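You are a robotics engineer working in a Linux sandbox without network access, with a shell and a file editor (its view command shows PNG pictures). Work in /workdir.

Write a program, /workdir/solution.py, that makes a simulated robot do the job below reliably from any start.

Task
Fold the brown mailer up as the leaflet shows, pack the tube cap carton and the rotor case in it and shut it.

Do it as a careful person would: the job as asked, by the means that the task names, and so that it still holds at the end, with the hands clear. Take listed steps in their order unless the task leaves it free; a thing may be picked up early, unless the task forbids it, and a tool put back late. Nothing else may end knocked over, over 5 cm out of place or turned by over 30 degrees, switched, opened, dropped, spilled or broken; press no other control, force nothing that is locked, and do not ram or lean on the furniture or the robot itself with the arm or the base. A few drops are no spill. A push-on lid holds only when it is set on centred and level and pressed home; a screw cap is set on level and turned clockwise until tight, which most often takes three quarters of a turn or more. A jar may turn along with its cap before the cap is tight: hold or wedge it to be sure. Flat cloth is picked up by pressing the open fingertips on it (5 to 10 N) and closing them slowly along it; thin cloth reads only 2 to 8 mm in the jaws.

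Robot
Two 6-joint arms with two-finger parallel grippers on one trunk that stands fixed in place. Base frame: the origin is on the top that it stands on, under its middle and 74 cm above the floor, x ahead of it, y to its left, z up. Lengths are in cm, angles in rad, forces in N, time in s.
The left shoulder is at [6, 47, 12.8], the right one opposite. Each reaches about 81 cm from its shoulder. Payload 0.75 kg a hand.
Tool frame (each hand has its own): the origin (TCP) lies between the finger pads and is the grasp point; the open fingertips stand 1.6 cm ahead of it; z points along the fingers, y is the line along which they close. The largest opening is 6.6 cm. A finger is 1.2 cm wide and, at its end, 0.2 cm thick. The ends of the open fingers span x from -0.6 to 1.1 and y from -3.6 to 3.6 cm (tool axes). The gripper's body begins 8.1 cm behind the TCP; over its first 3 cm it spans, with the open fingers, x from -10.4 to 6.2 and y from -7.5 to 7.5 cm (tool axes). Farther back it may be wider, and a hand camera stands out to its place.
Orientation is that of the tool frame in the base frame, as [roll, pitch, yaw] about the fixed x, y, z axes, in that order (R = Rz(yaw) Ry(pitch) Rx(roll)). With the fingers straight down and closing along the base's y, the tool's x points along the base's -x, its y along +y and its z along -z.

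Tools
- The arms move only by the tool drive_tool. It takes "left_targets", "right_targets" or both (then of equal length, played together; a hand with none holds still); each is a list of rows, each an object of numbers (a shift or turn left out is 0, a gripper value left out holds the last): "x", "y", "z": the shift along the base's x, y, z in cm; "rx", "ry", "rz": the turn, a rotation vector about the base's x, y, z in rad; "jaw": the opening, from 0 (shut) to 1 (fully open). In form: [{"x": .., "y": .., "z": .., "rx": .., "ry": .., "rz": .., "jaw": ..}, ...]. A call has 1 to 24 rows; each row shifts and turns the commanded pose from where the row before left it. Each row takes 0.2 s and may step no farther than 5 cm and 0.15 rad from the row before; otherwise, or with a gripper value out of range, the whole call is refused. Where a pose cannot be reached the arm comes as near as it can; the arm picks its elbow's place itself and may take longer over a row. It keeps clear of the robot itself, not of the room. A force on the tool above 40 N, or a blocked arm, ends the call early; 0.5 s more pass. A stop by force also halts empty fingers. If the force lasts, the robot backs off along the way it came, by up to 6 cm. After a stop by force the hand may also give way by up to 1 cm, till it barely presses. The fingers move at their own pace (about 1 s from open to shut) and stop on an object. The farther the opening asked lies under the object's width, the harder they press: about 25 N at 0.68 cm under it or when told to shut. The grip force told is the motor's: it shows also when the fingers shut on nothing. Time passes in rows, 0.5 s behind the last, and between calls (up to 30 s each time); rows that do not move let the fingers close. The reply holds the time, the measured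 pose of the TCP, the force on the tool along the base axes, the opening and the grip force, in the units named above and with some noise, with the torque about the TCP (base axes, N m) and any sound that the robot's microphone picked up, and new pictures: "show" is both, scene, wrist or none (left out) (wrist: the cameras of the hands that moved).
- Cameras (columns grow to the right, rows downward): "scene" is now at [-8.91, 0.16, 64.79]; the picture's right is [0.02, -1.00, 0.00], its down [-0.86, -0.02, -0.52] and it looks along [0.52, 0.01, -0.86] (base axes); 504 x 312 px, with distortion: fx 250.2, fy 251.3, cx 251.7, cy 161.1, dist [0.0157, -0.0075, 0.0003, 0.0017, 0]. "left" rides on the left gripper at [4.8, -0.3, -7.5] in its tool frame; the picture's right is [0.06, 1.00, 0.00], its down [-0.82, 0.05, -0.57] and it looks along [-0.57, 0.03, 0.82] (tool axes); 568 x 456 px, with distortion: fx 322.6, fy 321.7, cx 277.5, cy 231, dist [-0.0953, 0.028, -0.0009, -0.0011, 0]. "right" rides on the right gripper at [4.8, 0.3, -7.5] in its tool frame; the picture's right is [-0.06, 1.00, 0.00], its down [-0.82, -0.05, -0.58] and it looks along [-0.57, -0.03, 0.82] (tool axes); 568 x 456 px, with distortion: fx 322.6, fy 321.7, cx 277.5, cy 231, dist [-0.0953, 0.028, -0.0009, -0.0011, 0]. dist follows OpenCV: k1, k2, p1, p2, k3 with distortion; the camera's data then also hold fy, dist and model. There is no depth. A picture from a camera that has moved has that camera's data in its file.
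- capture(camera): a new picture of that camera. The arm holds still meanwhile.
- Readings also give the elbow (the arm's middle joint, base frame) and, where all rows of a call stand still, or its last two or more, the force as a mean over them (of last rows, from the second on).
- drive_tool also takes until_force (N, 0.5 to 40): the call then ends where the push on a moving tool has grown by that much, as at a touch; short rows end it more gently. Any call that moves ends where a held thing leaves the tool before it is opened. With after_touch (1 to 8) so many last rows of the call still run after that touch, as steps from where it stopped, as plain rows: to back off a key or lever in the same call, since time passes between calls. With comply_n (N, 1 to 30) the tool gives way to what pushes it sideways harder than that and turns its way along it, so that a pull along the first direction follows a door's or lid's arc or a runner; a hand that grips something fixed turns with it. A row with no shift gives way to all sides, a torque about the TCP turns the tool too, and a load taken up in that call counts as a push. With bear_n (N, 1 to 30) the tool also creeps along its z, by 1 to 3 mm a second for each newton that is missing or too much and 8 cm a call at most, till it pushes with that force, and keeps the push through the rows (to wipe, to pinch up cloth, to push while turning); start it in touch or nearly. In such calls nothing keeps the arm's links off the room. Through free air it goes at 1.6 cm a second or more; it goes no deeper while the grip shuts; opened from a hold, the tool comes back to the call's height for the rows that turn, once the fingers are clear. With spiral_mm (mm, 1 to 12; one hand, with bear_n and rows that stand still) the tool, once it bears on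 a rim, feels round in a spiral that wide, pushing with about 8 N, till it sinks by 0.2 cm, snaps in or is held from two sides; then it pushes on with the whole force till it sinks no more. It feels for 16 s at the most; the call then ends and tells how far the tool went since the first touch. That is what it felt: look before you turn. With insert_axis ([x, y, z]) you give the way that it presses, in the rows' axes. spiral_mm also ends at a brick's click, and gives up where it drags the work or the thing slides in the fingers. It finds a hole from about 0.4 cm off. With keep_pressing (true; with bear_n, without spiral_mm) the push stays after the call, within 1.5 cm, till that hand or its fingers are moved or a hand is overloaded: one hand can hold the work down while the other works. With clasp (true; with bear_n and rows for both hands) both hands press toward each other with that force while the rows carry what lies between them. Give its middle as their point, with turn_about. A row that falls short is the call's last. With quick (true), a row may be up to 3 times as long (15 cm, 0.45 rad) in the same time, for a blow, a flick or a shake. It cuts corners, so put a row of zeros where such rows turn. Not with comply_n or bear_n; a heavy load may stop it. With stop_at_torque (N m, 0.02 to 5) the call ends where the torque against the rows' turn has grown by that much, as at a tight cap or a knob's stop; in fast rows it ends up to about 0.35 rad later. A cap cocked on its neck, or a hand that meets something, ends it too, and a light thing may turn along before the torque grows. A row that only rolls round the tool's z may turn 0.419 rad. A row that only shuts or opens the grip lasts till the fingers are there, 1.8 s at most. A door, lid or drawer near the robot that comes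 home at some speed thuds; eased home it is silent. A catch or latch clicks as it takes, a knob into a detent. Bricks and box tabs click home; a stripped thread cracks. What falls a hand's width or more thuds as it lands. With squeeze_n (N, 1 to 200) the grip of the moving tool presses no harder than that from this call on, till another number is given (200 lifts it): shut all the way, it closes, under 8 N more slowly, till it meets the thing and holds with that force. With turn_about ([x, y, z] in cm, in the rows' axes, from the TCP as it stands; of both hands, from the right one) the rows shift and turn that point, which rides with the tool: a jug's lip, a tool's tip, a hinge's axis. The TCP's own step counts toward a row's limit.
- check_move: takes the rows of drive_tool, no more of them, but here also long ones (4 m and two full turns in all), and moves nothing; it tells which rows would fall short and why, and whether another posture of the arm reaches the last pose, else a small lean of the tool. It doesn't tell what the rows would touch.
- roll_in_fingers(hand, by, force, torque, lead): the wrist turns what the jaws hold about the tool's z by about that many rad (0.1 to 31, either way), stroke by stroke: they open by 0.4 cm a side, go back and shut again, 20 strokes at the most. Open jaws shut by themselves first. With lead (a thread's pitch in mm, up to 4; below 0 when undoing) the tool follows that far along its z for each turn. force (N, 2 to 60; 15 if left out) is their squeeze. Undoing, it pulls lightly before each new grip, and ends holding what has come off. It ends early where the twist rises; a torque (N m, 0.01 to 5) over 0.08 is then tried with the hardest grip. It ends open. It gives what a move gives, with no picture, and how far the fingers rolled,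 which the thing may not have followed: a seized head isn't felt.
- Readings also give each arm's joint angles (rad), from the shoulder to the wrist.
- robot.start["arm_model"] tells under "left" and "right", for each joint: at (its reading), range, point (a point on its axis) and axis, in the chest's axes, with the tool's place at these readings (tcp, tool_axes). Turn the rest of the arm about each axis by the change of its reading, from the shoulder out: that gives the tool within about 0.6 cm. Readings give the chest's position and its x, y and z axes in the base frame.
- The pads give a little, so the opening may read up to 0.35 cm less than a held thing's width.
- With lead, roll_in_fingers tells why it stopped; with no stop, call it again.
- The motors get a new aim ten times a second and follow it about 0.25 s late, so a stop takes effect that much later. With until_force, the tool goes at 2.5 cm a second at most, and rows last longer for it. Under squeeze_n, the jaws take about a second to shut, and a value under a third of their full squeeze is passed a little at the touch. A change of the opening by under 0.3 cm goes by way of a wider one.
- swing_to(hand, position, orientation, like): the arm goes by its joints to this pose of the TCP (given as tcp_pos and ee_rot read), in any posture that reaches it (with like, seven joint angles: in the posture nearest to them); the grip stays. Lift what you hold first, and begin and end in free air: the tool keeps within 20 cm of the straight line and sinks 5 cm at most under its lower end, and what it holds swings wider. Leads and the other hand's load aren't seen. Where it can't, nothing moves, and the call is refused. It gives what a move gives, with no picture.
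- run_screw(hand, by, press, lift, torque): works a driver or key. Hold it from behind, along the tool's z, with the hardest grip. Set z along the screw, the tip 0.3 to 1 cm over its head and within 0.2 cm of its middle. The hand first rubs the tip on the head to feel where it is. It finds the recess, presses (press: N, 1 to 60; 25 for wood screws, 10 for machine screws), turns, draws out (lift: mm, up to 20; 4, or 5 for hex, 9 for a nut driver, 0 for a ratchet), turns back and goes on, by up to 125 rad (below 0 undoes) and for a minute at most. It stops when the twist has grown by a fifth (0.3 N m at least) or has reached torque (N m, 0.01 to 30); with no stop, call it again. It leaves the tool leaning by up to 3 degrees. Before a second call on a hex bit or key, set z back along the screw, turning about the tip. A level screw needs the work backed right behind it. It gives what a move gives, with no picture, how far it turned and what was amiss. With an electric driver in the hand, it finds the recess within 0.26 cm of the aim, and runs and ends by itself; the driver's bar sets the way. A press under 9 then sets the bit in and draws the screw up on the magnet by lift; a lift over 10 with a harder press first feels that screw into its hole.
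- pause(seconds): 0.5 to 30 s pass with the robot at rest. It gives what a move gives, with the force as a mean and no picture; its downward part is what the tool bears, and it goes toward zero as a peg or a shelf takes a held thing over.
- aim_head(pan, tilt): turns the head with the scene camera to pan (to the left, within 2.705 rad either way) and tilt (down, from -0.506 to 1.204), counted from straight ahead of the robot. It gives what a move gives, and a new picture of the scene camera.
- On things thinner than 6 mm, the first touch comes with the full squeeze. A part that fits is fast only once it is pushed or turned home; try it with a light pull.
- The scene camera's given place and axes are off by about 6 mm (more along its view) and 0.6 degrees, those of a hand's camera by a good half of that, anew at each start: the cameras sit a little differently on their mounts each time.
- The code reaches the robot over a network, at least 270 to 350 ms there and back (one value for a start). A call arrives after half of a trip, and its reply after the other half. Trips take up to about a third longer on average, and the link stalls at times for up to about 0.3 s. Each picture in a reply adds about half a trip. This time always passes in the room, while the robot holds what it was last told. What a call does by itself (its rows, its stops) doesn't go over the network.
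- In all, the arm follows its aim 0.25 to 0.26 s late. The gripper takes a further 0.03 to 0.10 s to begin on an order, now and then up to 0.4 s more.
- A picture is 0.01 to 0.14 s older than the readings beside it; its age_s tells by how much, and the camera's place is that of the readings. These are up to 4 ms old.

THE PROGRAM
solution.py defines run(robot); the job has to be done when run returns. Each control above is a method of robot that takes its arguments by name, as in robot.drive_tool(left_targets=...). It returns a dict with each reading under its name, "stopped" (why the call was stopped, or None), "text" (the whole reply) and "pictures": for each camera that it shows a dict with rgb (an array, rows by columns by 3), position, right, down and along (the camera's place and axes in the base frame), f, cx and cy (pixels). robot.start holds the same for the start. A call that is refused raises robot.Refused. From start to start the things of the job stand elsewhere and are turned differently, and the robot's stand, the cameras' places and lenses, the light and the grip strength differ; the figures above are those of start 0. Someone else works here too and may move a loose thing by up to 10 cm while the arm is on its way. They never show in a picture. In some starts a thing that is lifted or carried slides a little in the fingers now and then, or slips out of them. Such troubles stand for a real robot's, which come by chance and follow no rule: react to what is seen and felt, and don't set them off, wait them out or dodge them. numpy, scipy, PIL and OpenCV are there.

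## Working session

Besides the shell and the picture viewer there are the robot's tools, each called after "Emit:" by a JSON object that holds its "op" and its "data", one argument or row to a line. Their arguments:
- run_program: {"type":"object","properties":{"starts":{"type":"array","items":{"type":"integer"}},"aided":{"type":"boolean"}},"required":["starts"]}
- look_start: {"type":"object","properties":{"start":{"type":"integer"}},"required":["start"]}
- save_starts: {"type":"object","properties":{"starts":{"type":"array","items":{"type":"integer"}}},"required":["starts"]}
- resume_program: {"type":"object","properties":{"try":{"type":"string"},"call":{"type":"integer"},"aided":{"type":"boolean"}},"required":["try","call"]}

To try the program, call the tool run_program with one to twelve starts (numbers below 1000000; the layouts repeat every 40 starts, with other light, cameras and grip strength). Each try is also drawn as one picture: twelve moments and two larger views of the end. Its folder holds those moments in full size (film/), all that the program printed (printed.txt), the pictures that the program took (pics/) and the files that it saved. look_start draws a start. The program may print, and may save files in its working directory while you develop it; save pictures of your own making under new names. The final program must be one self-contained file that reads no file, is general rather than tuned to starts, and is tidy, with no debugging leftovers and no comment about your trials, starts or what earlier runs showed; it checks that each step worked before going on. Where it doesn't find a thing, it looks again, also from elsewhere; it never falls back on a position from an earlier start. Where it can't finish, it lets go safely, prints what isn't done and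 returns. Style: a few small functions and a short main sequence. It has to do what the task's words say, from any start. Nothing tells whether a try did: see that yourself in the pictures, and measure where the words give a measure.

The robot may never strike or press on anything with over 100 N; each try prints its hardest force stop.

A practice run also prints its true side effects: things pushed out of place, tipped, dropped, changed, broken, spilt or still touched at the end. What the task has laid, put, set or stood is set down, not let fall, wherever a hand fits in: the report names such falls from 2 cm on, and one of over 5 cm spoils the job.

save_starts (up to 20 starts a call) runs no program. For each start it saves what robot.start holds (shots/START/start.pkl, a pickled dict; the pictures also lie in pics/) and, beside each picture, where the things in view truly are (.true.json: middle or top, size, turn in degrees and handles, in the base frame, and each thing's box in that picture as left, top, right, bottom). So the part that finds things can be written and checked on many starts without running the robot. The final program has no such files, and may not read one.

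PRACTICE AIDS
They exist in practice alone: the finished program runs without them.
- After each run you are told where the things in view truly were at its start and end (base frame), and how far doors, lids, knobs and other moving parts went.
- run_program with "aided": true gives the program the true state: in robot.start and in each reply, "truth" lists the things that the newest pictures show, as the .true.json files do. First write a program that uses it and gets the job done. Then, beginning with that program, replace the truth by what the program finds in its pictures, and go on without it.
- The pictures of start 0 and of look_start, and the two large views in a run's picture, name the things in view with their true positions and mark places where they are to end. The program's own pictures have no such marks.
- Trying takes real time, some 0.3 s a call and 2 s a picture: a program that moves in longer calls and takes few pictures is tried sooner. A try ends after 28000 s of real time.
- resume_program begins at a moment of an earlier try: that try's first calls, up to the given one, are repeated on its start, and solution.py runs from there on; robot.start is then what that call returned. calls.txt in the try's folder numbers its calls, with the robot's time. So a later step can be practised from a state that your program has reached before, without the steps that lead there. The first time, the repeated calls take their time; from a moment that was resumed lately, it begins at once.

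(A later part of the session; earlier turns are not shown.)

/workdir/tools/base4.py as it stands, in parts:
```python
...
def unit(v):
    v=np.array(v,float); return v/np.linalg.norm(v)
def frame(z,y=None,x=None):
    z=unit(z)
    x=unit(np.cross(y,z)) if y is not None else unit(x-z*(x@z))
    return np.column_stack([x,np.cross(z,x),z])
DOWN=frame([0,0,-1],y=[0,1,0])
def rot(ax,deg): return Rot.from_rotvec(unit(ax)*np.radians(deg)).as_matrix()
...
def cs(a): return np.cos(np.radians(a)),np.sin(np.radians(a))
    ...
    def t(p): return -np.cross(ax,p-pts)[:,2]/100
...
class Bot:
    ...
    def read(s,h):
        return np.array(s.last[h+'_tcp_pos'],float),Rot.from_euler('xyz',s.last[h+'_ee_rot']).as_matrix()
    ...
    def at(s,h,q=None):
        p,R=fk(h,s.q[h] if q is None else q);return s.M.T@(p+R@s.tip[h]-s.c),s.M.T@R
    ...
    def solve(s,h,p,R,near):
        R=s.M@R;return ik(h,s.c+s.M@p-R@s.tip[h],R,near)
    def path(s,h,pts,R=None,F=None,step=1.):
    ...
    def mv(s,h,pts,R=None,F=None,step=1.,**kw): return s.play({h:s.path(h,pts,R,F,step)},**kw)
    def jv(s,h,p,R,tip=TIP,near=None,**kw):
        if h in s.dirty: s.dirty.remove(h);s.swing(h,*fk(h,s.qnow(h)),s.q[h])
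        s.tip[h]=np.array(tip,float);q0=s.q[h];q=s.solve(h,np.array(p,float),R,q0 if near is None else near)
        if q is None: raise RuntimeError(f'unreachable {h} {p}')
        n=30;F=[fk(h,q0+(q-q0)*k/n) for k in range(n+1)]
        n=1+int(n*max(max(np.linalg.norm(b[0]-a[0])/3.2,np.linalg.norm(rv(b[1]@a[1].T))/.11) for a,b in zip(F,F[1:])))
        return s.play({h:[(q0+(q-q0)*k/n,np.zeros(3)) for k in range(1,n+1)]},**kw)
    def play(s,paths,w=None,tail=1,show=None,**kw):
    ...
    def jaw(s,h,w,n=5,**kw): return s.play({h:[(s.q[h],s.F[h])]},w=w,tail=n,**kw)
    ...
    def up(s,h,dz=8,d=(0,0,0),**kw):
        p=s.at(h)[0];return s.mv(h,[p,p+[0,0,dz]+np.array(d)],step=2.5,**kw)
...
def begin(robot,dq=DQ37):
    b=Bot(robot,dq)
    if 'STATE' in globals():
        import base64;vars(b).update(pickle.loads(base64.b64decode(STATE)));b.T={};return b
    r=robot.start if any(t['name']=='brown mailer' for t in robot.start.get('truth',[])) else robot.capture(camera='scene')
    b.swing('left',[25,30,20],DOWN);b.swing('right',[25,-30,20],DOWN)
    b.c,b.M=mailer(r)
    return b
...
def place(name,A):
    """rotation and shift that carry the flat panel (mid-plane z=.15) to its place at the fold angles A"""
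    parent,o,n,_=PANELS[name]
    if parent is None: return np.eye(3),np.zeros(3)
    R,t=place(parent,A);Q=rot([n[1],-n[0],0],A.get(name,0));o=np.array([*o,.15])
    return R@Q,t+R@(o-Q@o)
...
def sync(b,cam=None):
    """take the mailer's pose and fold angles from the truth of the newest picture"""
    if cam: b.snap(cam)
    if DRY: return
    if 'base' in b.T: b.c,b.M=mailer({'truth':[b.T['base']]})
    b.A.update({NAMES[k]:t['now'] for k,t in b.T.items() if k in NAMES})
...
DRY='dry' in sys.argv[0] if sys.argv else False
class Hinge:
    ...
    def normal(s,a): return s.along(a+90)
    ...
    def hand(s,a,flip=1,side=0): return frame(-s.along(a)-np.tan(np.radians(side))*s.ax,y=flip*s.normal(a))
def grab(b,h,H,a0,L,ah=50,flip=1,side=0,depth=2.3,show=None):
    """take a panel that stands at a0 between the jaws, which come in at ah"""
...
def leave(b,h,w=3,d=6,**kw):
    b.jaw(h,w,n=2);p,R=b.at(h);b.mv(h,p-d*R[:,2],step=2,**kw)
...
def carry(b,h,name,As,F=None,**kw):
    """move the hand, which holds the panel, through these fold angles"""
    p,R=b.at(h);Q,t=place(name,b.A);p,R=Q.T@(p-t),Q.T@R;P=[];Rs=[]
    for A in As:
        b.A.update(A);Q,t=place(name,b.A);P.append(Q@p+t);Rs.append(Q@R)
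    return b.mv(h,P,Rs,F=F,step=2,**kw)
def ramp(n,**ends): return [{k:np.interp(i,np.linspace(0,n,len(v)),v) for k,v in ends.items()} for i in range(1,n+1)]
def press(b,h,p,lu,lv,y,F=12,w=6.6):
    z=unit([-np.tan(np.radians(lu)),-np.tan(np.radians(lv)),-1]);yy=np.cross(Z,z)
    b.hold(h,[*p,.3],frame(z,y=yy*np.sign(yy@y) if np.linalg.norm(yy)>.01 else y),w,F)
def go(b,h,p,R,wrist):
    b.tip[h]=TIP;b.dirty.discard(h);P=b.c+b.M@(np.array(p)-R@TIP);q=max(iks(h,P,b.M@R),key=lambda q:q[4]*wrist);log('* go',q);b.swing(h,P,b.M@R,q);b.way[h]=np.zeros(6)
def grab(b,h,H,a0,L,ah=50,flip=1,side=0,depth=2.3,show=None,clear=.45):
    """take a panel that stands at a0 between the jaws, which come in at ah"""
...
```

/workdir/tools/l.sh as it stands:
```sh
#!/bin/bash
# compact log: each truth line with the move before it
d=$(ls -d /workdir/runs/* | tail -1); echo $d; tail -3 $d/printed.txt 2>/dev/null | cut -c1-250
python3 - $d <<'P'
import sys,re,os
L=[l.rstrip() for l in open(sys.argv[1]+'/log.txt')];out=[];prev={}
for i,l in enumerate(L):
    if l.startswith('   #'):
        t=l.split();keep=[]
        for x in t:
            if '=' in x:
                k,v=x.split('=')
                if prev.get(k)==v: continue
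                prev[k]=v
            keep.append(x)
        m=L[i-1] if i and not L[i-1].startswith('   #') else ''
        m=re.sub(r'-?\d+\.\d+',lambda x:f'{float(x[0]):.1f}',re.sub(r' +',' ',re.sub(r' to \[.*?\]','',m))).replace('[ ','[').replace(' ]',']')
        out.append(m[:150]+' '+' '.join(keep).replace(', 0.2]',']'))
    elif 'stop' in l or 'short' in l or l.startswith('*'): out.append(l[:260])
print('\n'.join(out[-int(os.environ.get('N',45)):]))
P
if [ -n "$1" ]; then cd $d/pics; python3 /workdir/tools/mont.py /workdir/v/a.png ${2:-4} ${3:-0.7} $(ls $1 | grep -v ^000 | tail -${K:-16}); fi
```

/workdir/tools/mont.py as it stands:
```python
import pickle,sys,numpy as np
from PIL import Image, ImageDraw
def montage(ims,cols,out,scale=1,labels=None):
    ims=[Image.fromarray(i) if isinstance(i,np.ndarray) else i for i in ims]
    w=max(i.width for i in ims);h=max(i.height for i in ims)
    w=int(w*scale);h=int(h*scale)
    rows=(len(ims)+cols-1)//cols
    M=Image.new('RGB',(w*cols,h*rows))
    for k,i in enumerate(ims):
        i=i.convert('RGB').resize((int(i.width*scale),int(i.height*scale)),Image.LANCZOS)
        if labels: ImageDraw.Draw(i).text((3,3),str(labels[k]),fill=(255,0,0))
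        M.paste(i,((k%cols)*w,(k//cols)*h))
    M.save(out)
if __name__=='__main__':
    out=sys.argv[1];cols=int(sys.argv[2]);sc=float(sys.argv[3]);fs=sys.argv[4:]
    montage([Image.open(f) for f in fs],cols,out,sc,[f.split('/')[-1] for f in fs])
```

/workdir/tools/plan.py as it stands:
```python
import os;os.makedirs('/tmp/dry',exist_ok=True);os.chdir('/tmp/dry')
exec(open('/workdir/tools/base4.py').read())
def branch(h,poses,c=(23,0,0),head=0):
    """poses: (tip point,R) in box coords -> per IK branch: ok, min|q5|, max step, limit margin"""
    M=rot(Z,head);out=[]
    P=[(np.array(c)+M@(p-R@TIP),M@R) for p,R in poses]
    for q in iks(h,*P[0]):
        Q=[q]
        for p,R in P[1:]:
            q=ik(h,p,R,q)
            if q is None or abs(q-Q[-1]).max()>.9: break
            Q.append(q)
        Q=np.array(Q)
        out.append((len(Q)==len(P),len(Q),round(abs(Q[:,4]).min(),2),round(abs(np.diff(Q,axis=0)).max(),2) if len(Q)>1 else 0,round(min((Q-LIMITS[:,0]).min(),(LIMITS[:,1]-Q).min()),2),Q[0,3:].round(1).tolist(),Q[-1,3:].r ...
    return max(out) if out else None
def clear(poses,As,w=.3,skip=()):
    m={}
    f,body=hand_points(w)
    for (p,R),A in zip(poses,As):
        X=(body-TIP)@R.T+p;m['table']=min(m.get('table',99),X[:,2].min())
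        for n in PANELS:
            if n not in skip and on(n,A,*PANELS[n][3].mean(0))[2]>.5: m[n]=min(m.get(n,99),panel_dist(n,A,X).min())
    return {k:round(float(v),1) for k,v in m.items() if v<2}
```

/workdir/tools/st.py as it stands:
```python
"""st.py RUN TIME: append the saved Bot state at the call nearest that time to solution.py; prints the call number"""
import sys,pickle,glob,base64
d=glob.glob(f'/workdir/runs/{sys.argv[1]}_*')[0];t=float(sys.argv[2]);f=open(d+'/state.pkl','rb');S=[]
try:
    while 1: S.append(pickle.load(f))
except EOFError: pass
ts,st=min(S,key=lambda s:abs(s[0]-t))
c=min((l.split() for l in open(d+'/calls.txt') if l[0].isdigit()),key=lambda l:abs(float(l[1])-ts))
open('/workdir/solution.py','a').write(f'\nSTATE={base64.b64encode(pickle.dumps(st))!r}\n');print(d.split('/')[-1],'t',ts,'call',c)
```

Emit:
{"op": "resume_program", "data": {
  "try": "032_start37",
  "call": 64,
  "aided": true
}}

```text
start 37: the program crashed; ended at 181 s after 16 calls; force stops 0; side effects: mailer is still touched; mailer lid is still touched; mailer flap is still touched; mailer right dust is still touched; picture: runs/034_start37/film.png
truly, at the start (base frame, cm): brown mailer middle [22.7, 2.4, 0.2], turned 95.0 degrees; tube cap carton middle [18.8, 30.3, 0.9], turned 23.0 degrees; brown mailer inside top [22.3, 2.3, 0.3], turned 95.0 degrees; rotor case middle [18.2, -29.6, 0.9], turned 30.0 degrees; brown mailer left wall top middle [24.0, -12.2, 0.2], turned to -0.0 degrees (shut 90.0, open 0.0); brown mailer left outer wall middle [23.7, -8.9, 0.2], turned to -0.0 degrees (shut 90.0, open 0.0); brown mailer left inner wall middle [24.3, -15.3, 0.2], turned to -0.0 degrees (shut 90.0, open 0.0); brown mailer left front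 ear middle [31.6, -7.1, 0.2], turned to -0.0 degrees (shut 90.0, open 0.0); brown mailer left back ear middle [15.7, -8.6, 0.2], turned to 0.0 degrees (shut 90.0, open 0.0); brown mailer front wall middle [30.7, 3.1, 0.2], turned to 0.0 degrees (shut 90.0, open 0.0); brown mailer right front ear middle [29.7, 13.3, 0.2], turned to -0.0 degrees (shut 90.0, open 0.0); brown mailer back wall middle [14.6, 1.6, 0.2], turned to -0.0 degrees (shut 90.0, open 0.0); brown mailer right outer wall middle [21.7, 13.6, 0.2], turned to -0.0 degrees (shut 90.0, open 0.0); brown mailer right wall top middle [21.4, 16.9, 0.2], turned to -0.0 degrees (shut 90.0, open 0.0); brown mailer right inner wall middle [21.1, 20.1, 0.2], turned to -0.0 degrees (shut 90.0, open 0.0); brown mailer left lid wing middle [7.6, -8.4, 0.2], turned to 0.0 degrees (shut 90.0, open 0.0)
truly, at the end (base frame, cm): brown mailer middle [22.1, 3.1, 0.2], turned 88.0 degrees; tube cap carton middle [18.8, 30.3, 0.9], turned 23.0 degrees; brown mailer inside top [21.7, 3.1, 0.3], turned 88.0 degrees; rotor case middle [18.2, -29.6, 0.9], turned 30.0 degrees; brown mailer right lid wing middle [6.8, 12.4, 3.6], turned to 44.7 degrees (shut 90.0, open 0.0); brown mailer back wall middle [14.1, 3.4, 0.7], turned to 10.0 degrees (shut 90.0, open 0.0); brown mailer front wall middle [28.2, 2.9, 2.9], turned to 71.6 degrees (shut 90.0, open 0.0); brown mailer right back ear middle [14.6, 13.6, 0.7], turned to 0.4 degrees (shut 90.0, open 0.0); brown mailer right outer wall middle [22.6, 14.4, 0.2], turned to 0.0 degrees (shut 90.0, open 0.0); brown mailer lid middle [6.3, 3.7, 2.0], turned to -0.2 degrees (shut 90.0, open 0.0); brown mailer right front ear middle [28.6, 13.1, 2.8], turned to -1.1 degrees (shut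 90.0, open 0.0); brown mailer left outer wall middle [21.7, -8.2, 0.2], turned to 0.2 degrees (shut 90.0, open 0.0); brown mailer left back ear middle [13.9, -6.8, 0.6], turned to 0.1 degrees (shut 90.0, open 0.0); brown mailer right wall top middle [22.7, 17.7, 0.2], turned to -0.2 degrees (shut 90.0, open 0.0); brown mailer tuck flap middle [-1.2, 4.0, 2.9], turned to -9.8 degrees (shut 90.0, open 0.0); brown mailer left front ear middle [27.8, -7.4, 2.8], turned to -1.1 degrees (shut 90.0, open 0.0)
truly, parts that move: brown mailer left wall top turns from 90 (shut) to 0 (open) degrees: -0 at the start, -0.3 to -0 on the way, -0.3 at the end; brown mailer left outer wall turns from 90 (shut) to 0 (open) degrees: -0 at the start, -0 to 0.2 on the way, 0.2 at the end; brown mailer left inner wall turns from 90 (shut) to 0 (open) degrees: -0 at the start, -0 to 20.8 on the way, 20.8 at the end; brown mailer left front ear turns from 90 (shut) to 0 (open) degrees: -0 at the start, -1.2 to -0 on the way, -1.1 at the end; brown mailer left back ear turns from 90 (shut) to 0 (open) degrees: 0 at the start, 0 to 0.1 on the way, 0.1 at the end; brown mailer front wall turns from 90 (shut) to 0 (open) degrees: 0 at the start, 0 to 71.6 on the way, 71.6 at the end; brown mailer right front ear turns from 90 (shut) to 0 (open) degrees: -0 at the start, -1.2 to -0 on the way, -1.1 at the end; brown mailer back wall turns from 90 (shut) to 0 (open) degrees: -0 at the start, -0 to 10 on the way, 10 at the end
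Traceback (most recent call last):
  File "solution.py", line 319, in run
    carry(b,h,'wingL',[dict(back=a)],F=2*B.normal(a),show='both')
    ~~~~~^^^^^^^^^^^^^^^^^^^^^^^^^^^^^^^^^^^^^^^^^^^^^^^^^^^^^^^^
  File "solution.py", line 290, in carry
    return b.mv(h,P,Rs,F=F,step=2,**kw)
           ~~~~^^^^^^^^^^^^^^^^^^^^^^^^
  File "solution.py", line 112, in mv
    def mv(s,h,pts,R=None,F=None,step=1.,**kw): return s.play({h:s.path(h,pts,R,F,step)},**kw)
                                                                 ~~~~~~^^^^^^^^^^^^^^^^
  File "solution.py", line 108, in path
    if q1 is None or abs(q1-q).max()>0.8: raise RuntimeError(f'unreachable {h} {p} {q} {q1}')
                                          ^^^^^^^^^^^^^^^^^^^^^^^^^^^^^^^^^^^^^^^^^^^^^^^^^^^
RuntimeError: unreachable left [-14.74   9.87   6.7 ] [ 1.56 -0.24  2.67  0.36 -0.09 -1.77] [ 1.49 -0.27  2.66 -0.98 -0.07 -0.44]
```

```bash
cd /workdir && N=9 K=6 tools/l.sh '*left*.png' 3 0.6
```

```text
/workdir/runs/034_start37
    if q1 is None or abs(q1-q).max()>0.8: raise RuntimeError(f'unreachable {h} {p} {q} {q1}')
                                          ^^^^^^^^^^^^^^^^^^^^^^^^^^^^^^^^^^^^^^^^^^^^^^^^^^^
RuntimeError: unreachable left [-14.74   9.87   6.7 ] [ 1.56 -0.24  2.67  0.36 -0.09 -1.77] [ 1.49 -0.27  2.66 -0.98 -0.07 -0.44]
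 #1 [22.1, 3.1] y88 t0 front=72 innerR=21 innerL=21 wingL=18
* go [ 1.79 -0.31  2.93  0.52 -0.75 -1.91]
170 l err [-0.1 -0.0 0.1] push [2.1 -15.3 -10.4] F 4 w 2.0 #2 [22.1, 3.1] y88 t0
174 l err [-0.0 0.0 0.2] push [2. -9.9 -10.3] F 8 w 0.2 #3 [22.1, 3.1] y88 t0 wingL=42
* depth 1.2528546828155858
176 l err [-0.0 -0.1 0.0] push [1.3 -7.4 -5.8] F 5 w 0.2 #4 [22.1, 3.1] y88 t0 wingL=43
177 l err [0.0 -0.1 0.] push [0.6 11.1 7.] F 4 w 0.2 #5 [22.1, 3.1] y88 t0 back=4 lid=2
179 l err [0.0 -0.1 0.] push [-1. -5.6 -1.3] F 5 w 0.2 #6 [22.1, 3.1] y88 t0 back=7 flap=-6
181 l err [-0.3 -0.0 -0.5] push [0.9 21.1 20.] F 18 w 0.2 #7 [22.1, 3.1] y88 t0 back=10 wingL=45 flap=-10
```

```bash
cd /workdir
cat tools/vis0.py | head -30; cat > /tmp/t.py <<'E'
import sys,pickle,json,numpy as np,cv2
sys.path.insert(0,'/workdir/tools');from vis0 import *
out=[];ims=[]
for s in range(40):
    st=pickle.load(open(f'/workdir/shots/{s}/start.pkl','rb'));p=st['pictures']['scene']
    X,Y=np.meshgrid(np.arange(70,-20,-.4),np.arange(50,-50,-.4),indexing='ij')
    d=np.stack([X,Y,0*X],-1)-p['position'];R=np.array([p['right'],p['down'],p['along']]);c=d@R.T
    u=c[...,0]/c[...,2]*p['f']+p['cx'];v=c[...,1]/c[...,2]*p.get('fy',p['f'])+p['cy']
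    im=cv2.remap(p['rgb'],u.astype('f4'),v.astype('f4'),cv2.INTER_LINEAR)
    g=np.minimum(np.abs(cv2.Sobel(cv2.GaussianBlur(im.astype('f4'),(0,0),1),-1,0,1)).sum(-1),60)
    best=max((g[np.clip(((70-x0-k*Y[0])/.4).round().astype(int),0,len(g)-1),np.arange(g.shape[1])].mean(),x0,k) for x0 in np.arange(26,66,.4) for k in np.arange(-.2,.2,.01))
    m=[t for t in json.load(open(f'/workdir/shots/{s}/pics/000_scene.true.json'))['things'] if t['name']=='brown mailer'][0]
    out.append(f"{s}:{best[1]:.0f}/{np.degrees(best[2]):.0f} c{m['centre'][0]:.0f}")
    if s in (15,23,30,0,5,12): ims.append(im)
print('  '.join(out));cv2.imwrite('/workdir/v/a.png',cv2.resize(np.vstack([np.hstack(ims[:3]),np.hstack(ims[3:])])[...,::-1],None,fx=1.4,fy=1.4))
E
python3 /tmp/t.py
```

```text
import numpy as np, cv2, pickle
from scipy.spatial.transform import Rotation as Rot
from scipy.optimize import least_squares
np.set_printoptions(precision=2,suppress=True,linewidth=200)
def Rz(d): return Rot.from_euler('z',d,degrees=True).as_matrix()
def camof(p):
    return np.array(p['position'],float),Rot.from_matrix(np.column_stack([p['right'],p['down'],p['along']])).as_matrix()
def proj(p,C,R,X):
    Y=(np.asarray(X,float)-C)@R
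    x,y=Y[...,0]/Y[...,2],Y[...,1]/Y[...,2]
    k1,k2,p1,p2,k3=p['dist']; r2=x*x+y*y; g=1+k1*r2+k2*r2*r2
    return np.stack([p['f']*(x*g+2*p1*x*y+p2*(r2+2*x*x))+p['cx'],p['fy']*(y*g+p1*(r2+2*y*y)+2*p2*x*y)+p['cy']],-1)
def rectify(p,C,R,u0,u1,v0,v1,s,z=0.3):
    # rows: u decreasing downward ; cols: v decreasing rightward
    U,V=np.meshgrid(np.arange(u1,u0,-1/s),np.arange(v1,v0,-1/s),indexing='ij')
    q=proj(p,C,R,np.stack([U,V,U*0+z],-1)).astype(np.float32)
    return cv2.remap(p['rgb'],q[...,0],q[...,1],cv2.INTER_CUBIC)
def grid(im,u1,v1,s):
    im=im.copy()
    for u in range(int(u1),-40,-1):
        r=int(round((u1-u)*s))
        if r<im.shape[0]:
            cv2.putText(im,str(u),(0,r+4),0,0.4,(0,0,255),1)
            for v in range(int(v1),-40,-1):
                c=int(round((v1-v)*s))
                if c<im.shape[1]:
                    cv2.circle(im,(c,r),1,(0,0,255),-1)
                    if u==int(u1): cv2.putText(im,str(v),(c-8,12),0,0.4,(0,0,255),1)
    return im
0:38/1 c16  1:37/-1 c18  2:42/0 c22  3:32/1 c14  4:36/1 c24  5:38/1 c24  6:37/-1 c25  7:36/-1 c18  8:38/-1 c15  9:38/-1 c18  10:32/-1 c18  11:33/-1 c20  12:32/0 c17  13:32/1 c14  14:37/-1 c23  15:65/1 c13  16:36/1 c20  17:42/-1 c25  18:42/0 c24  19:33/0 c13  20:36/0 c20  21:37/0 c18  22:36/-1 c18  23:64/1 c15  24:44/1 c22  25:38/0 c23  26:33/1 c17  27:33/-1 c18  28:37/-1 c24  29:36/1 c22  30:63/-1 c14  31:38/-1 c18  32:32/-1 c16  33:35/-1 c18  34:38/0 c18  35:32/0 c14  36:31/1 c16  37:37/1 c23  38:32/1 c15  39:36/-1 c17
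```

View /workdir/v/a.png

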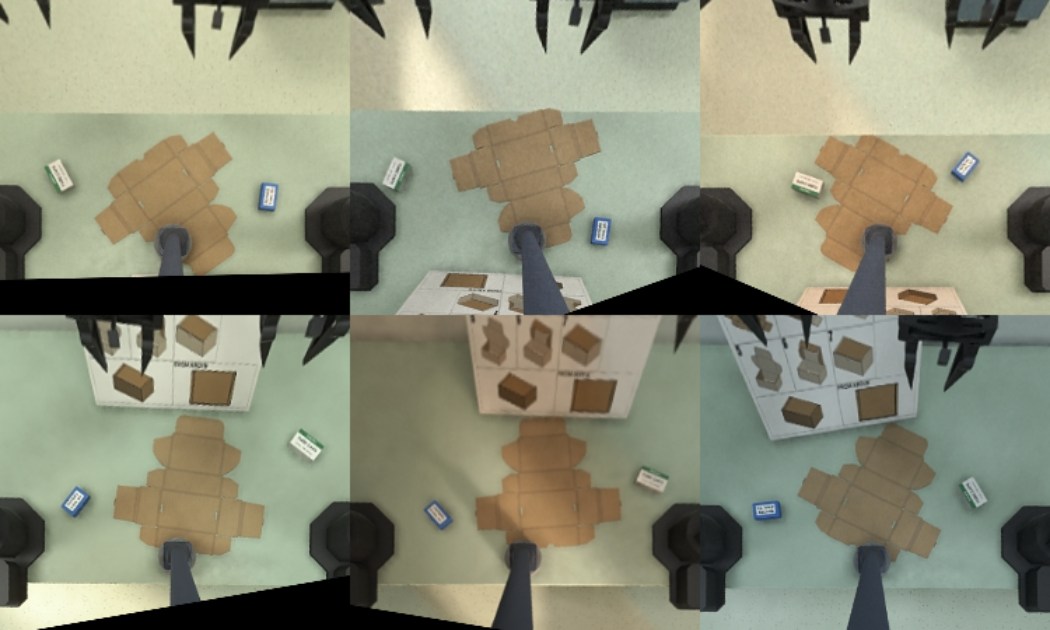

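```bash
cd /workdir && cat >> tools/base4.py <<'E'
def shift(b,d,hands,**kw):
    """move these hands, and the blank with them, by d (base frame)"""
    d=np.array(d,float);e=b.M.T@d;n=1+int(np.linalg.norm(d)/.8);P={}
    for h in hands:
        p,R=b.at(h);F=b.F[h]+.35*max(0,-b.F[h][2])*unit(e);q=b.q[h];P[h]=[]
        for k in range(1,n+1): q=b.solve(h,p+e*k/n,R,q);P[h].append((q,F if k<n else b.F[h]))
    b.play(P,**kw);b.c=b.c+d
E
cat tools/base4.py - > solution.py <<'E'
def run(robot):
    b=begin(robot);sync(b,'scene')
    if DRY: b.A.update(front=72,wingL=18,innerL=21,innerR=21);b.c=np.array([22.1,3.1,0]);b.M=np.eye(3)
    press(b,'right',(-2.5,1),20,-20,V)
    shift(b,np.array([32,0,0])-b.c,['right'],show='scene');sync(b)
    h='left';H=Hinge([-16.5,7.2,.15],V)
    a0=b.A['wingL'];b.A['wingL']=43
    go(b,h,[-16,12,10],H.hand(20,1,-10),-1)
    grab(b,h,H,a0,4.9,43,flip=1,side=-5,show='wrist')
    B=Hinge([-5.16,0,.15],-U)
    for a0,a1,w0,w1 in ((0,25,43,22),(25,55,22,8),(55,90,8,0)):
        As=ramp(6,back=(a0,a1),wingL=(w0,w1));carry(b,h,'wingL',As,F=[3*B.normal(A['back']) for A in As],show='both')
        if a1==55: shift(b,[-6.5,0,0],['left','right'],show='scene')
    b.mv(h,b.at(h)[0],F=-10*Z+4*U)
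    b.up('right',9,d=[7,-10,0]);b.jv('right',[3,-28,18],DOWN,show='scene')
    for a0,a1,l0,l1,F in ((90,128,0,0,-8*Z+2*U),(128,135,0,-45,-12*Z),(135,160,-45,-70,-10*Z)):
        As=ramp(7,back=(a0,a1),lid=(l0,l1));carry(b,h,'wingL',As,F=F,show='both')
    carry(b,h,'wingL',ramp(12,back=(160,85),lid=(-70,-32)),F=-4*Z,show='both')
    leave(b,h,d=4,show='both')
E
python3 tools/dry.py shots/37/start.pkl | grep -v "{f:[a-zA-Z]*: [-0-9.]*}"
```

```text
7 hold:168 r [-2.5  1.   0.3] {B:front: 0.9, B:fearR: 0.5}
8 hold:168 r [-2.6  0.8 -0. ] {B:front: 0.6, B:fearR: 0.2}
12 shift:315 r [ 7.3 -2.3 -0. ] {B:front: 1.0, f:front: -0.1, B:fearR: 0.7, f:fearR: 0.0}
14 grab:303 l [-16.8  13.5   3.8] {q5x10: 0.9}
16 grab:303 l [-16.5  10.6   1.1] {q5x10: 0.9, f:wingL: -0.1}
19 grab:306 l [-16.5   9.8   2.5] {q5x10: 0.9, f:wingL: -0.1}
27 shift:315 r [-9.1  0.8 -0. ] {B:front: -0.1, f:back: -0.1, B:lid: -0.1, f:lid: -0.1, B:fearR: -0.1, B:wingR: -0.0, f:wingR: -0.1}
35 run:330 r [ 4.4 -9.2  9. ] {B:front: 0.6, f:back: -0.1, B:lid: -0.1, f:lid: -0.0, B:fearR: 0.2, B:wingR: -0.1}
45 carry:290 l [ 0.3 10.7  7.6] {B:innerL: 0.1, f:wingL: -0.1}
48 carry:290 l [-9.  10.7 10.4] {B:innerL: 0.2, f:wingL: -0.1}
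```

```bash
cd /workdir && sed -i "s/(-2.5,1),20,-20,V/(-2,0),22,0,V/; s/d=\[7,-10,0\]/d=[7,0,0]/" solution.py && python3 tools/dry.py shots/37/start.pkl | grep -v "{f:[a-zA-Z]*: [-0-9.]*}" | grep " r "
```

```text
12 shift:315 r [ 7.9 -3.1  0.1] {f:front: -0.1, f:fearR: 0.1}
27 shift:315 r [-8.5 -0.   0.1] {B:front: 0.7, f:back: -0.1, B:lid: 1.0, f:lid: -0.1}
34 run:330 r [ 5.  -0.   9.1] {B:lid: 0.1}
```

Emit:
{"op": "resume_program", "data": {
  "try": "032_start37",
  "call": 64,
  "aided": true
}}

```text
start 37: the program ran to its end; ended at 213 s after 26 calls; force stops 0; side effects: none; picture: runs/035_start37/film.png
truly, at the start (base frame, cm): brown mailer middle [22.7, 2.4, 0.2], turned 95.0 degrees; tube cap carton middle [18.8, 30.3, 0.9], turned 23.0 degrees; brown mailer inside top [22.3, 2.3, 0.3], turned 95.0 degrees; rotor case middle [18.2, -29.6, 0.9], turned 30.0 degrees; brown mailer left wall top middle [24.0, -12.2, 0.2], turned to -0.0 degrees (shut 90.0, open 0.0); brown mailer left outer wall middle [23.7, -8.9, 0.2], turned to -0.0 degrees (shut 90.0, open 0.0); brown mailer left inner wall middle [24.3, -15.3, 0.2], turned to -0.0 degrees (shut 90.0, open 0.0); brown mailer left front ear middle [31.6, -7.1, 0.2], turned to -0.0 degrees (shut 90.0, open 0.0); brown mailer left back ear middle [15.7, -8.6, 0.2], turned to 0.0 degrees (shut 90.0, open 0.0); brown mailer front wall middle [30.7, 3.1, 0.2], turned to 0.0 degrees (shut 90.0, open 0.0); brown mailer right front ear middle [29.7, 13.3, 0.2], turned to -0.0 degrees (shut 90.0, open 0.0); brown mailer back wall middle [14.6, 1.6, 0.2], turned to -0.0 degrees (shut 90.0, open 0.0); brown mailer right outer wall middle [21.7, 13.6, 0.2], turned to -0.0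 degrees (shut 90.0, open 0.0); brown mailer right wall top middle [21.4, 16.9, 0.2], turned to -0.0 degrees (shut 90.0, open 0.0); brown mailer right inner wall middle [21.1, 20.1, 0.2], turned to -0.0 degrees (shut 90.0, open 0.0); brown mailer left lid wing middle [7.6, -8.4, 0.2], turned to 0.0 degrees (shut 90.0, open 0.0)
truly, at the end (base frame, cm): brown mailer middle [21.3, 1.0, 0.2], turned 84.0 degrees; tube cap carton middle [18.8, 30.3, 0.9], turned 23.0 degrees; brown mailer inside top [20.9, 1.0, 0.3], turned 84.0 degrees; rotor case middle [18.2, -29.6, 0.9], turned 30.0 degrees; brown mailer right lid wing middle [13.1, 11.2, 10.1], turned to 7.7 degrees (shut 90.0, open 0.0); brown mailer right back ear middle [16.3, 11.7, 2.8], turned to -10.5 degrees (shut 90.0, open 0.0); brown mailer right inner wall middle [23.0, 18.5, 1.3], turned to 20.1 degrees (shut 90.0, open 0.0); brown mailer right wall top middle [22.7, 15.5, 0.2], turned to 1.3 degrees (shut 90.0, open 0.0); brown mailer right outer wall middle [22.4, 12.2, 0.2], turned to 0.8 degrees (shut 90.0, open 0.0); brown mailer lid middle [12.0, 1.9, 9.9], turned to -28.0 degrees (shut 90.0, open 0.0); brown mailer right front ear middle [28.4, 10.6, 2.8], turned to -1.0 degrees (shut 90.0, open 0.0); brown mailer tuck flap middle [6.7, 2.4, 15.1], turned to -20.3 degrees (shut 90.0, open 0.0); brown mailer back wall middle [15.6, 1.5, 3.1], turned to 79.3 degrees (shut 90.0, open 0.0); brown mailer left inner wall middle [19.6, -16.5, 1.1], turned to 20.2 degrees (shut 90.0, open 0.0); brown mailer front wall middle [27.4, 0.4, 2.9], turned to 69.8 degrees (shut 90.0, open 0.0); brown mailer left wall top middle [19.9, -13.5, 0.2], turned to -0.2 degrees (shut 90.0, open 0.0)
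truly, parts that move: brown mailer left wall top turns from 90 (shut) to 0 (open) degrees: -0 at the start, -0.3 to -0 on the way, -0.2 at the end; brown mailer left outer wall turns from 90 (shut) to 0 (open) degrees: -0 at the start, -0 to 0.8 on the way, 0.7 at the end; brown mailer left inner wall turns from 90 (shut) to 0 (open) degrees: -0 at the start, -0 to 20.8 on the way, 20.2 at the end; brown mailer left front ear turns from 90 (shut) to 0 (open) degrees: -0 at the start, -1.2 to -0 on the way, -1.1 at the end; brown mailer left back ear turns from 90 (shut) to 0 (open) degrees: 0 at the start, 0 to 0.5 on the way, 0.5 at the end; brown mailer front wall turns from 90 (shut) to 0 (open) degrees: 0 at the start, 0 to 71.6 on the way, 69.8 at the end; brown mailer right front ear turns from 90 (shut) to 0 (open) degrees: -0 at the start, -1.2 to -0 on the way, -1 at the end; brown mailer back wall turns from 90 (shut) to 0 (open) degrees: -0 at the start, -0 to 147.4 on the way, 79.3 at the end
```

```bash
cd /workdir && K=6 tools/l.sh '*scene*.png' 3 0.7
```

```text
/workdir/runs/035_start37
 #1 [22.1, 3.1] y88 t0 front=72 innerR=21 innerL=21 wingL=18
166 r err [-2.1 1.1 -0.1] push [9.3 -0.8 7.2] F 19 w 6.6 #2 [29.5, 1.5] y87 t0 front=71
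* go [ 1.16 -0.23  2.86 -0.39 -0.74 -1.43]
174 l err [0.1 -0.1 0.0] push [1.4 -3.8 -2.1] F 3 w 2.1 #3 [29.5, 1.5] y87 t0
178 l err [0.0 0.0 0.0] push [-3.4 6.4 3.9] F 3 w 0.2 #4 [29.6, 1.5] y87 t0 wingL=42
* depth 1.3555662015215355
180 l err [0.5 0.1 0.2] push [-0.2 -16.1 -4.] F 5 w 0.2 #5 [29.8, 1.5] y87 t0 back=25 wingL=22 flap=-20
183 l err [0.5 -0. -0.0] push [-0.1 1.4 2.6] F 3 w 0.2 #6 [30.0, 1.4] y87 t0 back=52 lid=4 wingL=8
186 r err [-0.6 0.5 0.0] push [2.7 -1.3 -2.7] F 15 w 6.6 #7 [24.4, 1.5] y86 t0 back=49 front=70 lid=5 wingL=6
189 l err [0.5 -0.0 0.1] push [1. 0.4 -0.4] F 5 w 0.2 #8 [24.4, 1.3] y87 t0 back=80 lid=10 innerL=20
197 r err [0.0 -0.1 0.1] push [0.2 0.5 -2.5] F 6 w 6.6 #9 [25.0, 1.6] y91 t1 back=79 innerR=20 lid=12 wingL=4
200 l err [1.1 0.3 -0.8] push [-1.5 -8.4 -3.1] F 10 w 0.2 #10 [24.4, 1.4] y95 t0 back=132 wingL=6
202 l err [0.8 0.5 -0.6] push [-1.9 -15.5 -5.8] F 15 w 0.2 #11 [24.4, 1.6, 0.6] y98 t3 back=140 lid=-45 bearL=-6 wingL=9 outerL=3
205 l err [1.0 0.2 0.5] push [-0.3 -17.1 -8.2] F 31 w 0.5 #12 [24.5, 1.2, 0.4] y99 t2 back=147 lid=-42 bearL=-22 wingL=13 outerL=2
209 l err [-0.1 -0.0 -0.2] push [0.3 1.5 -1.8] F 5 w 0.2 #13 [21.4, 1.0, 0.4] y85 t2 back=95 lid=-44 bearL=-10
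213 l err [-0.1 -0.1 -0.2] push [-2. 21.2 1.] F 6 w 3.0 #14 [21.3, 1.0] y84 t0 back=79 lid=-28 wingL=8
```

```bash
cd /workdir/runs/035_start37/pics; python3 /workdir/tools/mont.py /workdir/v/a.png 3 0.7 $(ls *left*.png | grep -v ^000 | tail -5 | head -3) $(ls *scene*.png | grep -v ^000 | tail -4 | sed -n '1p;2p;4p')
```

```text
(no output)
```

View /workdir/v/a.png

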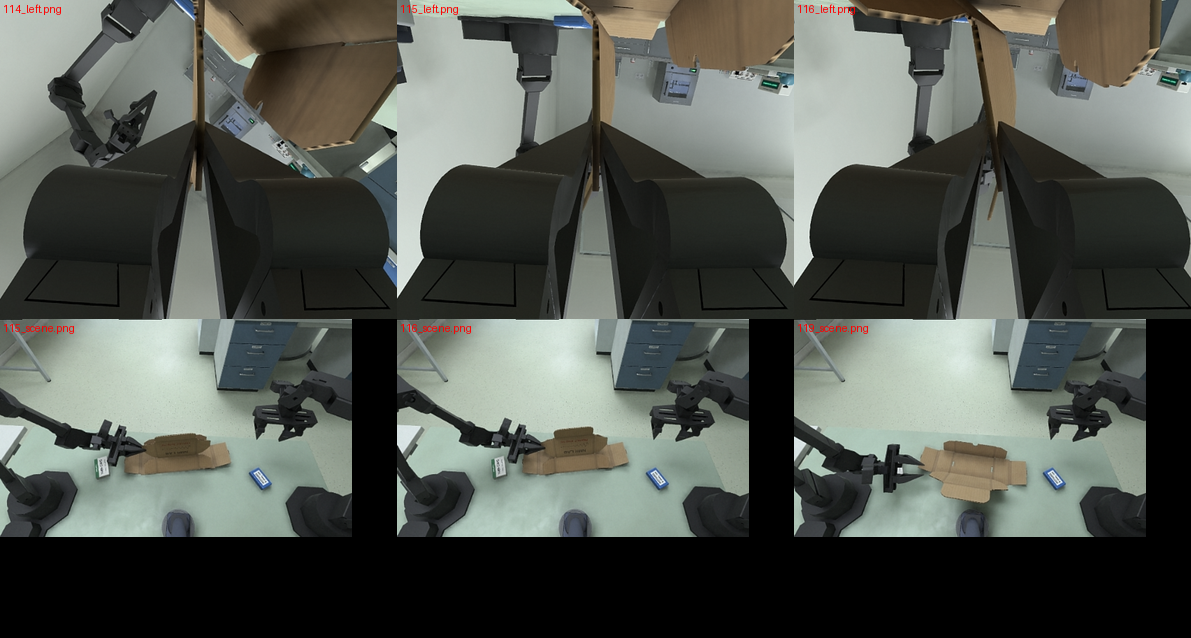

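```bash
cd /workdir
cat >> tools/base4.py <<'E'
def pinch_pose(name,A,u,v,z,flip):
    """hand on the panel's point (u,v) of the flat blank, fingers along z in the flat blank's plane"""
    Q,t=place(name,A);return Q@[u,v,.15]+t,Q@frame(z,y=flip*Z)
E
cat > /tmp/t.py <<'E'
exec(open('/workdir/tools/plan.py').read())
for name,sg in (('fearL',1),('bearL',-1)):
 for flip in (1,-1):
  for ln in (0,15,30,40,50):
    As=[dict(front=72,back=79,lid=-28,wingL=8,innerL=21,**{name:a}) for a in range(0,151,10)]
    poses=[pinch_pose(name,A,sg*8.3,10.9,[-sg*cs(ln)[0],-cs(ln)[1],0],flip) for A in As]
    print(name,flip,ln,branch('left',poses,(25,0,0)),clear(poses,As))
E
python3 /tmp/t.py | sed 's/np.float64//g; s/[()]//g'
```

```text
fearL 1 0 True, 16, 1.37, 0.19, 0.15, [-2.9, -1.4, -0.8], [-2.9, -1.5, 1.9] {}
fearL 1 15 False, 8, 1.02, 0.23, 0.03, [-2.7, -1.1, -1.0], [-3.0, -1.1, 0.6] {}
fearL 1 30 False, 6, 0.65, 0.36, 0.08, [-2.4, -0.9, -1.3], [-3.0, -0.7, 0.2] {'lid': 0.7, 'flap': 1.4, 'wingL': 0.3}
fearL 1 40 False, 5, 0.39, 0.51, 0.39, [-2.1, -0.9, -1.5], [-2.7, -0.4, -0.3] {'lid': -0.1, 'flap': -0.1, 'wingL': -0.1, 'wingR': 1.6}
fearL 1 50 False, 5, 0.14, 0.55, 0.82, [-1.8, -0.9, -1.8], [-2.0, -0.1, -0.9] {'table': 0.7, 'front': 1.1, 'back': 0.2, 'lid': -0.1, 'flap': 0.3, 'wingL': -0.1, 'bearR': 0.4, 'wingR': -0.1}
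fearL -1 0 True, 16, 1.37, 0.19, 0.57, [0.2, 1.4, -0.8], [0.3, 1.5, 1.9] {}
fearL -1 15 True, 16, 1.02, 0.23, 0.48, [0.4, 1.1, -1.0], [0.0, 1.6, 2.0] {}
fearL -1 30 True, 16, 0.65, 0.36, 0.35, [0.8, 0.9, -1.3], [-0.2, 1.8, 2.1] {}
fearL -1 40 True, 16, 0.39, 0.59, 0.22, [1.0, 0.9, -1.5], [-0.3, 2.0, 2.1] {}
fearL -1 50 False, 5, 0.14, 0.55, 0.82, [1.3, 0.9, -1.8], [1.1, 0.1, -0.9] {'front': 1.1, 'lid': 1.1, 'wingL': 0.7}
bearL 1 0 True, 16, 0.95, 0.19, 0.29, [-0.2, 1.0, -0.1], [-0.2, 1.0, -2.8] {'lid': -0.1, 'flap': -0.1, 'wingL': -0.1}
bearL 1 15 True, 16, 0.6, 0.29, 0.2, [-0.2, 0.6, -0.2], [-0.1, 1.4, -2.8] {'lid': -0.1, 'flap': -0.0, 'wingL': -0.1}
bearL 1 30 True, 16, 0.23, 0.53, 0.17, [0.1, 0.2, -0.5], [-0.1, 1.7, -2.9] {'lid': -0.1, 'flap': 1.0, 'wingL': 1.0}
bearL 1 40 True, 16, 0.14, 0.51, 0.16, [1.8, 0.1, -2.3], [-0.0, 2.0, -2.9] {'lid': 0.3, 'wingR': 1.5}
bearL 1 50 False, 15, 0.41, 0.55, 0.0, [2.4, 0.4, -3.0], [0.1, 2.2, -2.7] {'front': 1.0, 'back': 1.1, 'lid': 0.1, 'fearL': 1.5, 'wingR': 0.7}
bearL -1 0 True, 16, 0.95, 0.19, 0.12, [2.9, -1.0, -0.1], [2.9, -1.0, -2.8] {'lid': -0.1, 'flap': -0.1, 'wingL': -0.1}
bearL -1 15 True, 16, 0.6, 0.29, 0.1, [-0.2, 0.6, 3.0], [-0.1, 1.4, 0.3] {'lid': -0.1, 'flap': 0.1, 'wingL': -0.1}
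bearL -1 30 True, 16, 0.23, 0.53, 0.42, [0.1, 0.2, 2.6], [-0.1, 1.7, 0.3] {'lid': -0.1, 'flap': 1.0, 'wingL': 0.8}
bearL -1 40 True, 16, 0.14, 0.51, 0.2, [1.8, 0.1, 0.9], [-0.0, 2.0, 0.3] {'front': 1.0, 'lid': 0.3, 'wingL': 1.2, 'fearR': 1.5, 'wingR': 1.5}
bearL -1 50 False, 15, 0.41, 0.55, 0.0, [2.4, 0.4, 0.2], [0.1, 2.2, 0.4] {'table': 1.1, 'front': -0.1, 'back': 1.1, 'lid': 0.1, 'fearR': -0.1, 'wingR': 0.7}
```

```bash
cd /workdir && cat >> tools/base4.py <<'E'
def ear(b,h,name,ln,flip,peak=148,show='wrist'):
    s=1 if name[-1]=='L' else -1;sg=1 if name[0]=='f' else -1
    p,R=pinch_pose(name,{**b.A,name:0},sg*8.2,10.8*s,[-sg*cs(ln)[0],-s*cs(ln)[1],0],flip)
    b.jv(h,p-5*R[:,2]+3*Z+s*3*V,R,w=4);b.mv(h,[p-4*R[:,2],p],step=1.5);b.jaw(h,0,show=show);b.A[name]=0
    carry(b,h,name,ramp(20,**{name:(0,peak)}),show=show)
    carry(b,h,name,ramp(10,**{name:(peak,.58*(peak-14))}))
    leave(b,h,w=2.5,d=5,show=show);b.up(h,6,d=[0,6*s,0])
E
cat tools/base4.py - > solution.py <<'E'
def run(robot):
    b=begin(robot);sync(b,'scene')
    if DRY: b.A.update(front=70,back=79,lid=-28,flap=-20,wingL=8,innerL=21,innerR=21);b.c=np.array([21.3,1,0]);b.M=rot(Z,-6)
    press(b,'right',(0,-11.5),0,-30,-U)
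    shift(b,[4.5,0,0],['right'],show='scene');sync(b)
    ear(b,'left','bearL',30,1,143);ear(b,'left','fearL',12,-1)
    b.up('right',10,d=[0,-6,0]);b.jv('right',[3,-28,18],DOWN,show='scene');sync(b)
    press(b,'left',(0,12.5),0,30,U)
    ear(b,'right','bearR',30,-1,143);ear(b,'right','fearR',12,1)
    b.up('left',10,d=[0,6,0]);b.jv('left',[3,28,18],DOWN,show='scene')
E
python3 tools/dry.py shots/37/start.pkl | grep -v "{f:[a-zA-Z]*: [-0-9.]*}"; tail -1 runs/035_start37/calls.txt
```

```text
6 hold:168 r [ -0.  -11.5   1.5] {q5x10: 1.0}
7 hold:168 r [  0.  -11.5   0.3] {q5x10: 0.8}
9 hold:168 r [ -0.2 -11.8  -0. ] {q5x10: 0.8}
11 shift:315 r [  4.3 -11.3  -0. ] {q5x10: 0.8, f:fearR: -0.1}
18 ear:322 l [-5.7 10.8  3.1] {q5x10: 0.8, B:wingL: 0.9, f:wingL: -0.0}
20 ear:322 l [-5.7 10.8  3.1] {q5x10: 0.8, f:bearL: -0.1, B:wingL: 0.9}
30 carry:290 l [-4.1  5.8  3.5] {q5x10: 1.0, B:lid: 0.6, f:bearL: -0.1}
58 carry:290 l [4.8 5.6 3.5] {f:front: -0.0, f:fearL: -0.1}
63 carry:290 l [3.6 8.6 3.9] {f:front: 0.1, f:fearL: -0.1}
90 ear:322 r [ -5.7 -10.8   3.1] {q5x10: 0.8, f:wingR: -0.0}
92 ear:322 r [ -5.7 -10.8   3.1] {q5x10: 0.8, f:bearR: -0.1, f:wingR: 0.0}
102 carry:290 r [-4.1 -5.8  3.5] {q5x10: 0.8, B:lid: 0.6, f:bearR: -0.2, f:wingR: -0.1}
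130 carry:290 r [ 4.8 -5.6  3.5] {f:front: -0.0, f:fearR: -0.1}
135 carry:290 r [ 3.6 -8.6  3.9] {f:front: 0.1, f:fearR: -0.2}
90 212.9 s drive_tool
```

```bash
cd /workdir && sed -i "s/R,w=4);b.mv(h,\[p-4/R,w=3.2);b.mv(h,[p-4/" solution.py tools/base4.py && sed -i "s/'bearL',30/'bearL',33/; s/'bearR',30/'bearR',33/" solution.py && python3 tools/dry.py shots/37/start.pkl | grep -c .
```

```text
18
```

Emit:
{"op": "resume_program", "data": {
  "try": "035_start37",
  "call": 90,
  "aided": true
}}

```text
start 37: the program ran to its end; ended at 374 s after 52 calls; force stops 0; side effects: none; picture: runs/036_start37/film.png
truly, at the start (base frame, cm): brown mailer middle [22.7, 2.4, 0.2], turned 95.0 degrees; tube cap carton middle [18.8, 30.3, 0.9], turned 23.0 degrees; brown mailer inside top [22.3, 2.3, 0.3], turned 95.0 degrees; rotor case middle [18.2, -29.6, 0.9], turned 30.0 degrees; brown mailer left wall top middle [24.0, -12.2, 0.2], turned to -0.0 degrees (shut 90.0, open 0.0); brown mailer left outer wall middle [23.7, -8.9, 0.2], turned to -0.0 degrees (shut 90.0, open 0.0); brown mailer left inner wall middle [24.3, -15.3, 0.2], turned to -0.0 degrees (shut 90.0, open 0.0); brown mailer left front ear middle [31.6, -7.1, 0.2], turned to -0.0 degrees (shut 90.0, open 0.0); brown mailer left back ear middle [15.7, -8.6, 0.2], turned to 0.0 degrees (shut 90.0, open 0.0); brown mailer front wall middle [30.7, 3.1, 0.2], turned to 0.0 degrees (shut 90.0, open 0.0); brown mailer right front ear middle [29.7, 13.3, 0.2], turned to -0.0 degrees (shut 90.0, open 0.0); brown mailer back wall middle [14.6, 1.6, 0.2], turned to -0.0 degrees (shut 90.0, open 0.0); brown mailer right outer wall middle [21.7, 13.6, 0.2], turned to -0.0 degrees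 (shut 90.0, open 0.0); brown mailer right wall top middle [21.4, 16.9, 0.2], turned to -0.0 degrees (shut 90.0, open 0.0); brown mailer right inner wall middle [21.1, 20.1, 0.2], turned to -0.0 degrees (shut 90.0, open 0.0); brown mailer left lid wing middle [7.6, -8.4, 0.2], turned to 0.0 degrees (shut 90.0, open 0.0)
truly, at the end (base frame, cm): brown mailer middle [24.6, 1.8, 0.2], turned 87.0 degrees; tube cap carton middle [18.8, 30.3, 0.9], turned 23.0 degrees; brown mailer inside top [24.2, 1.8, 0.3], turned 87.0 degrees; rotor case middle [18.2, -29.6, 0.9], turned 30.0 degrees; brown mailer left front ear middle [28.3, -6.9, 3.6], turned to 77.1 degrees (shut 90.0, open 0.0); brown mailer left inner wall middle [23.8, -15.8, 1.2], turned to 20.1 degrees (shut 90.0, open 0.0); brown mailer left back ear middle [20.4, -6.6, 3.4], turned to 74.9 degrees (shut 90.0, open 0.0); brown mailer left wall top middle [23.9, -12.8, 0.2], turned to 0.7 degrees (shut 90.0, open 0.0); brown mailer left lid wing middle [14.3, -7.1, 9.7], turned to 1.2 degrees (shut 90.0, open 0.0); brown mailer left outer wall middle [24.1, -9.5, 0.2], turned to 0.1 degrees (shut 90.0, open 0.0); brown mailer front wall middle [30.8, 1.5, 2.9], turned to 69.3 degrees (shut 90.0, open 0.0); brown mailer right inner wall middle [25.4, 19.4, 1.2], turned to 20.1 degrees (shut 90.0, open 0.0); brown mailer lid middle [14.7, 2.3, 9.7], turned to -25.6 degrees (shut 90.0, open 0.0); brown mailer back wall middle [18.7, 2.1, 3.0], turned to 75.2 degrees (shut 90.0, open 0.0); brown mailer right wall top middle [25.3, 16.4, 0.2], turned to 0.9 degrees (shut 90.0, open 0.0); brown mailer right lid wing middle [15.4, 11.6, 9.9], turned to 8.3 degrees (shut 90.0, open 0.0)
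truly, parts that move: brown mailer left wall top turns from 90 (shut) to 0 (open) degrees: -0 at the start, -0.3 to 0.8 on the way, 0.7 at the end; brown mailer left outer wall turns from 90 (shut) to 0 (open) degrees: -0 at the start, -0.1 to 1.3 on the way, 0.1 at the end; brown mailer left inner wall turns from 90 (shut) to 0 (open) degrees: -0 at the start, -0 to 20.8 on the way, 20.1 at the end; brown mailer left front ear turns from 90 (shut) to 0 (open) degrees: -0 at the start, -1.2 to 144.8 on the way, 77.1 at the end; brown mailer left back ear turns from 90 (shut) to 0 (open) degrees: 0 at the start, -10.5 to 143.5 on the way, 74.9 at the end; brown mailer front wall turns from 90 (shut) to 0 (open) degrees: 0 at the start, 0 to 71.6 on the way, 69.3 at the end; brown mailer right front ear turns from 90 (shut) to 0 (open) degrees: -0 at the start, -1.2 to 144.5 on the way, 77 at the end; brown mailer back wall turns from 90 (shut) to 0 (open) degrees: -0 at the start, -0 to 147.4 on the way, 75.2 at the end
```

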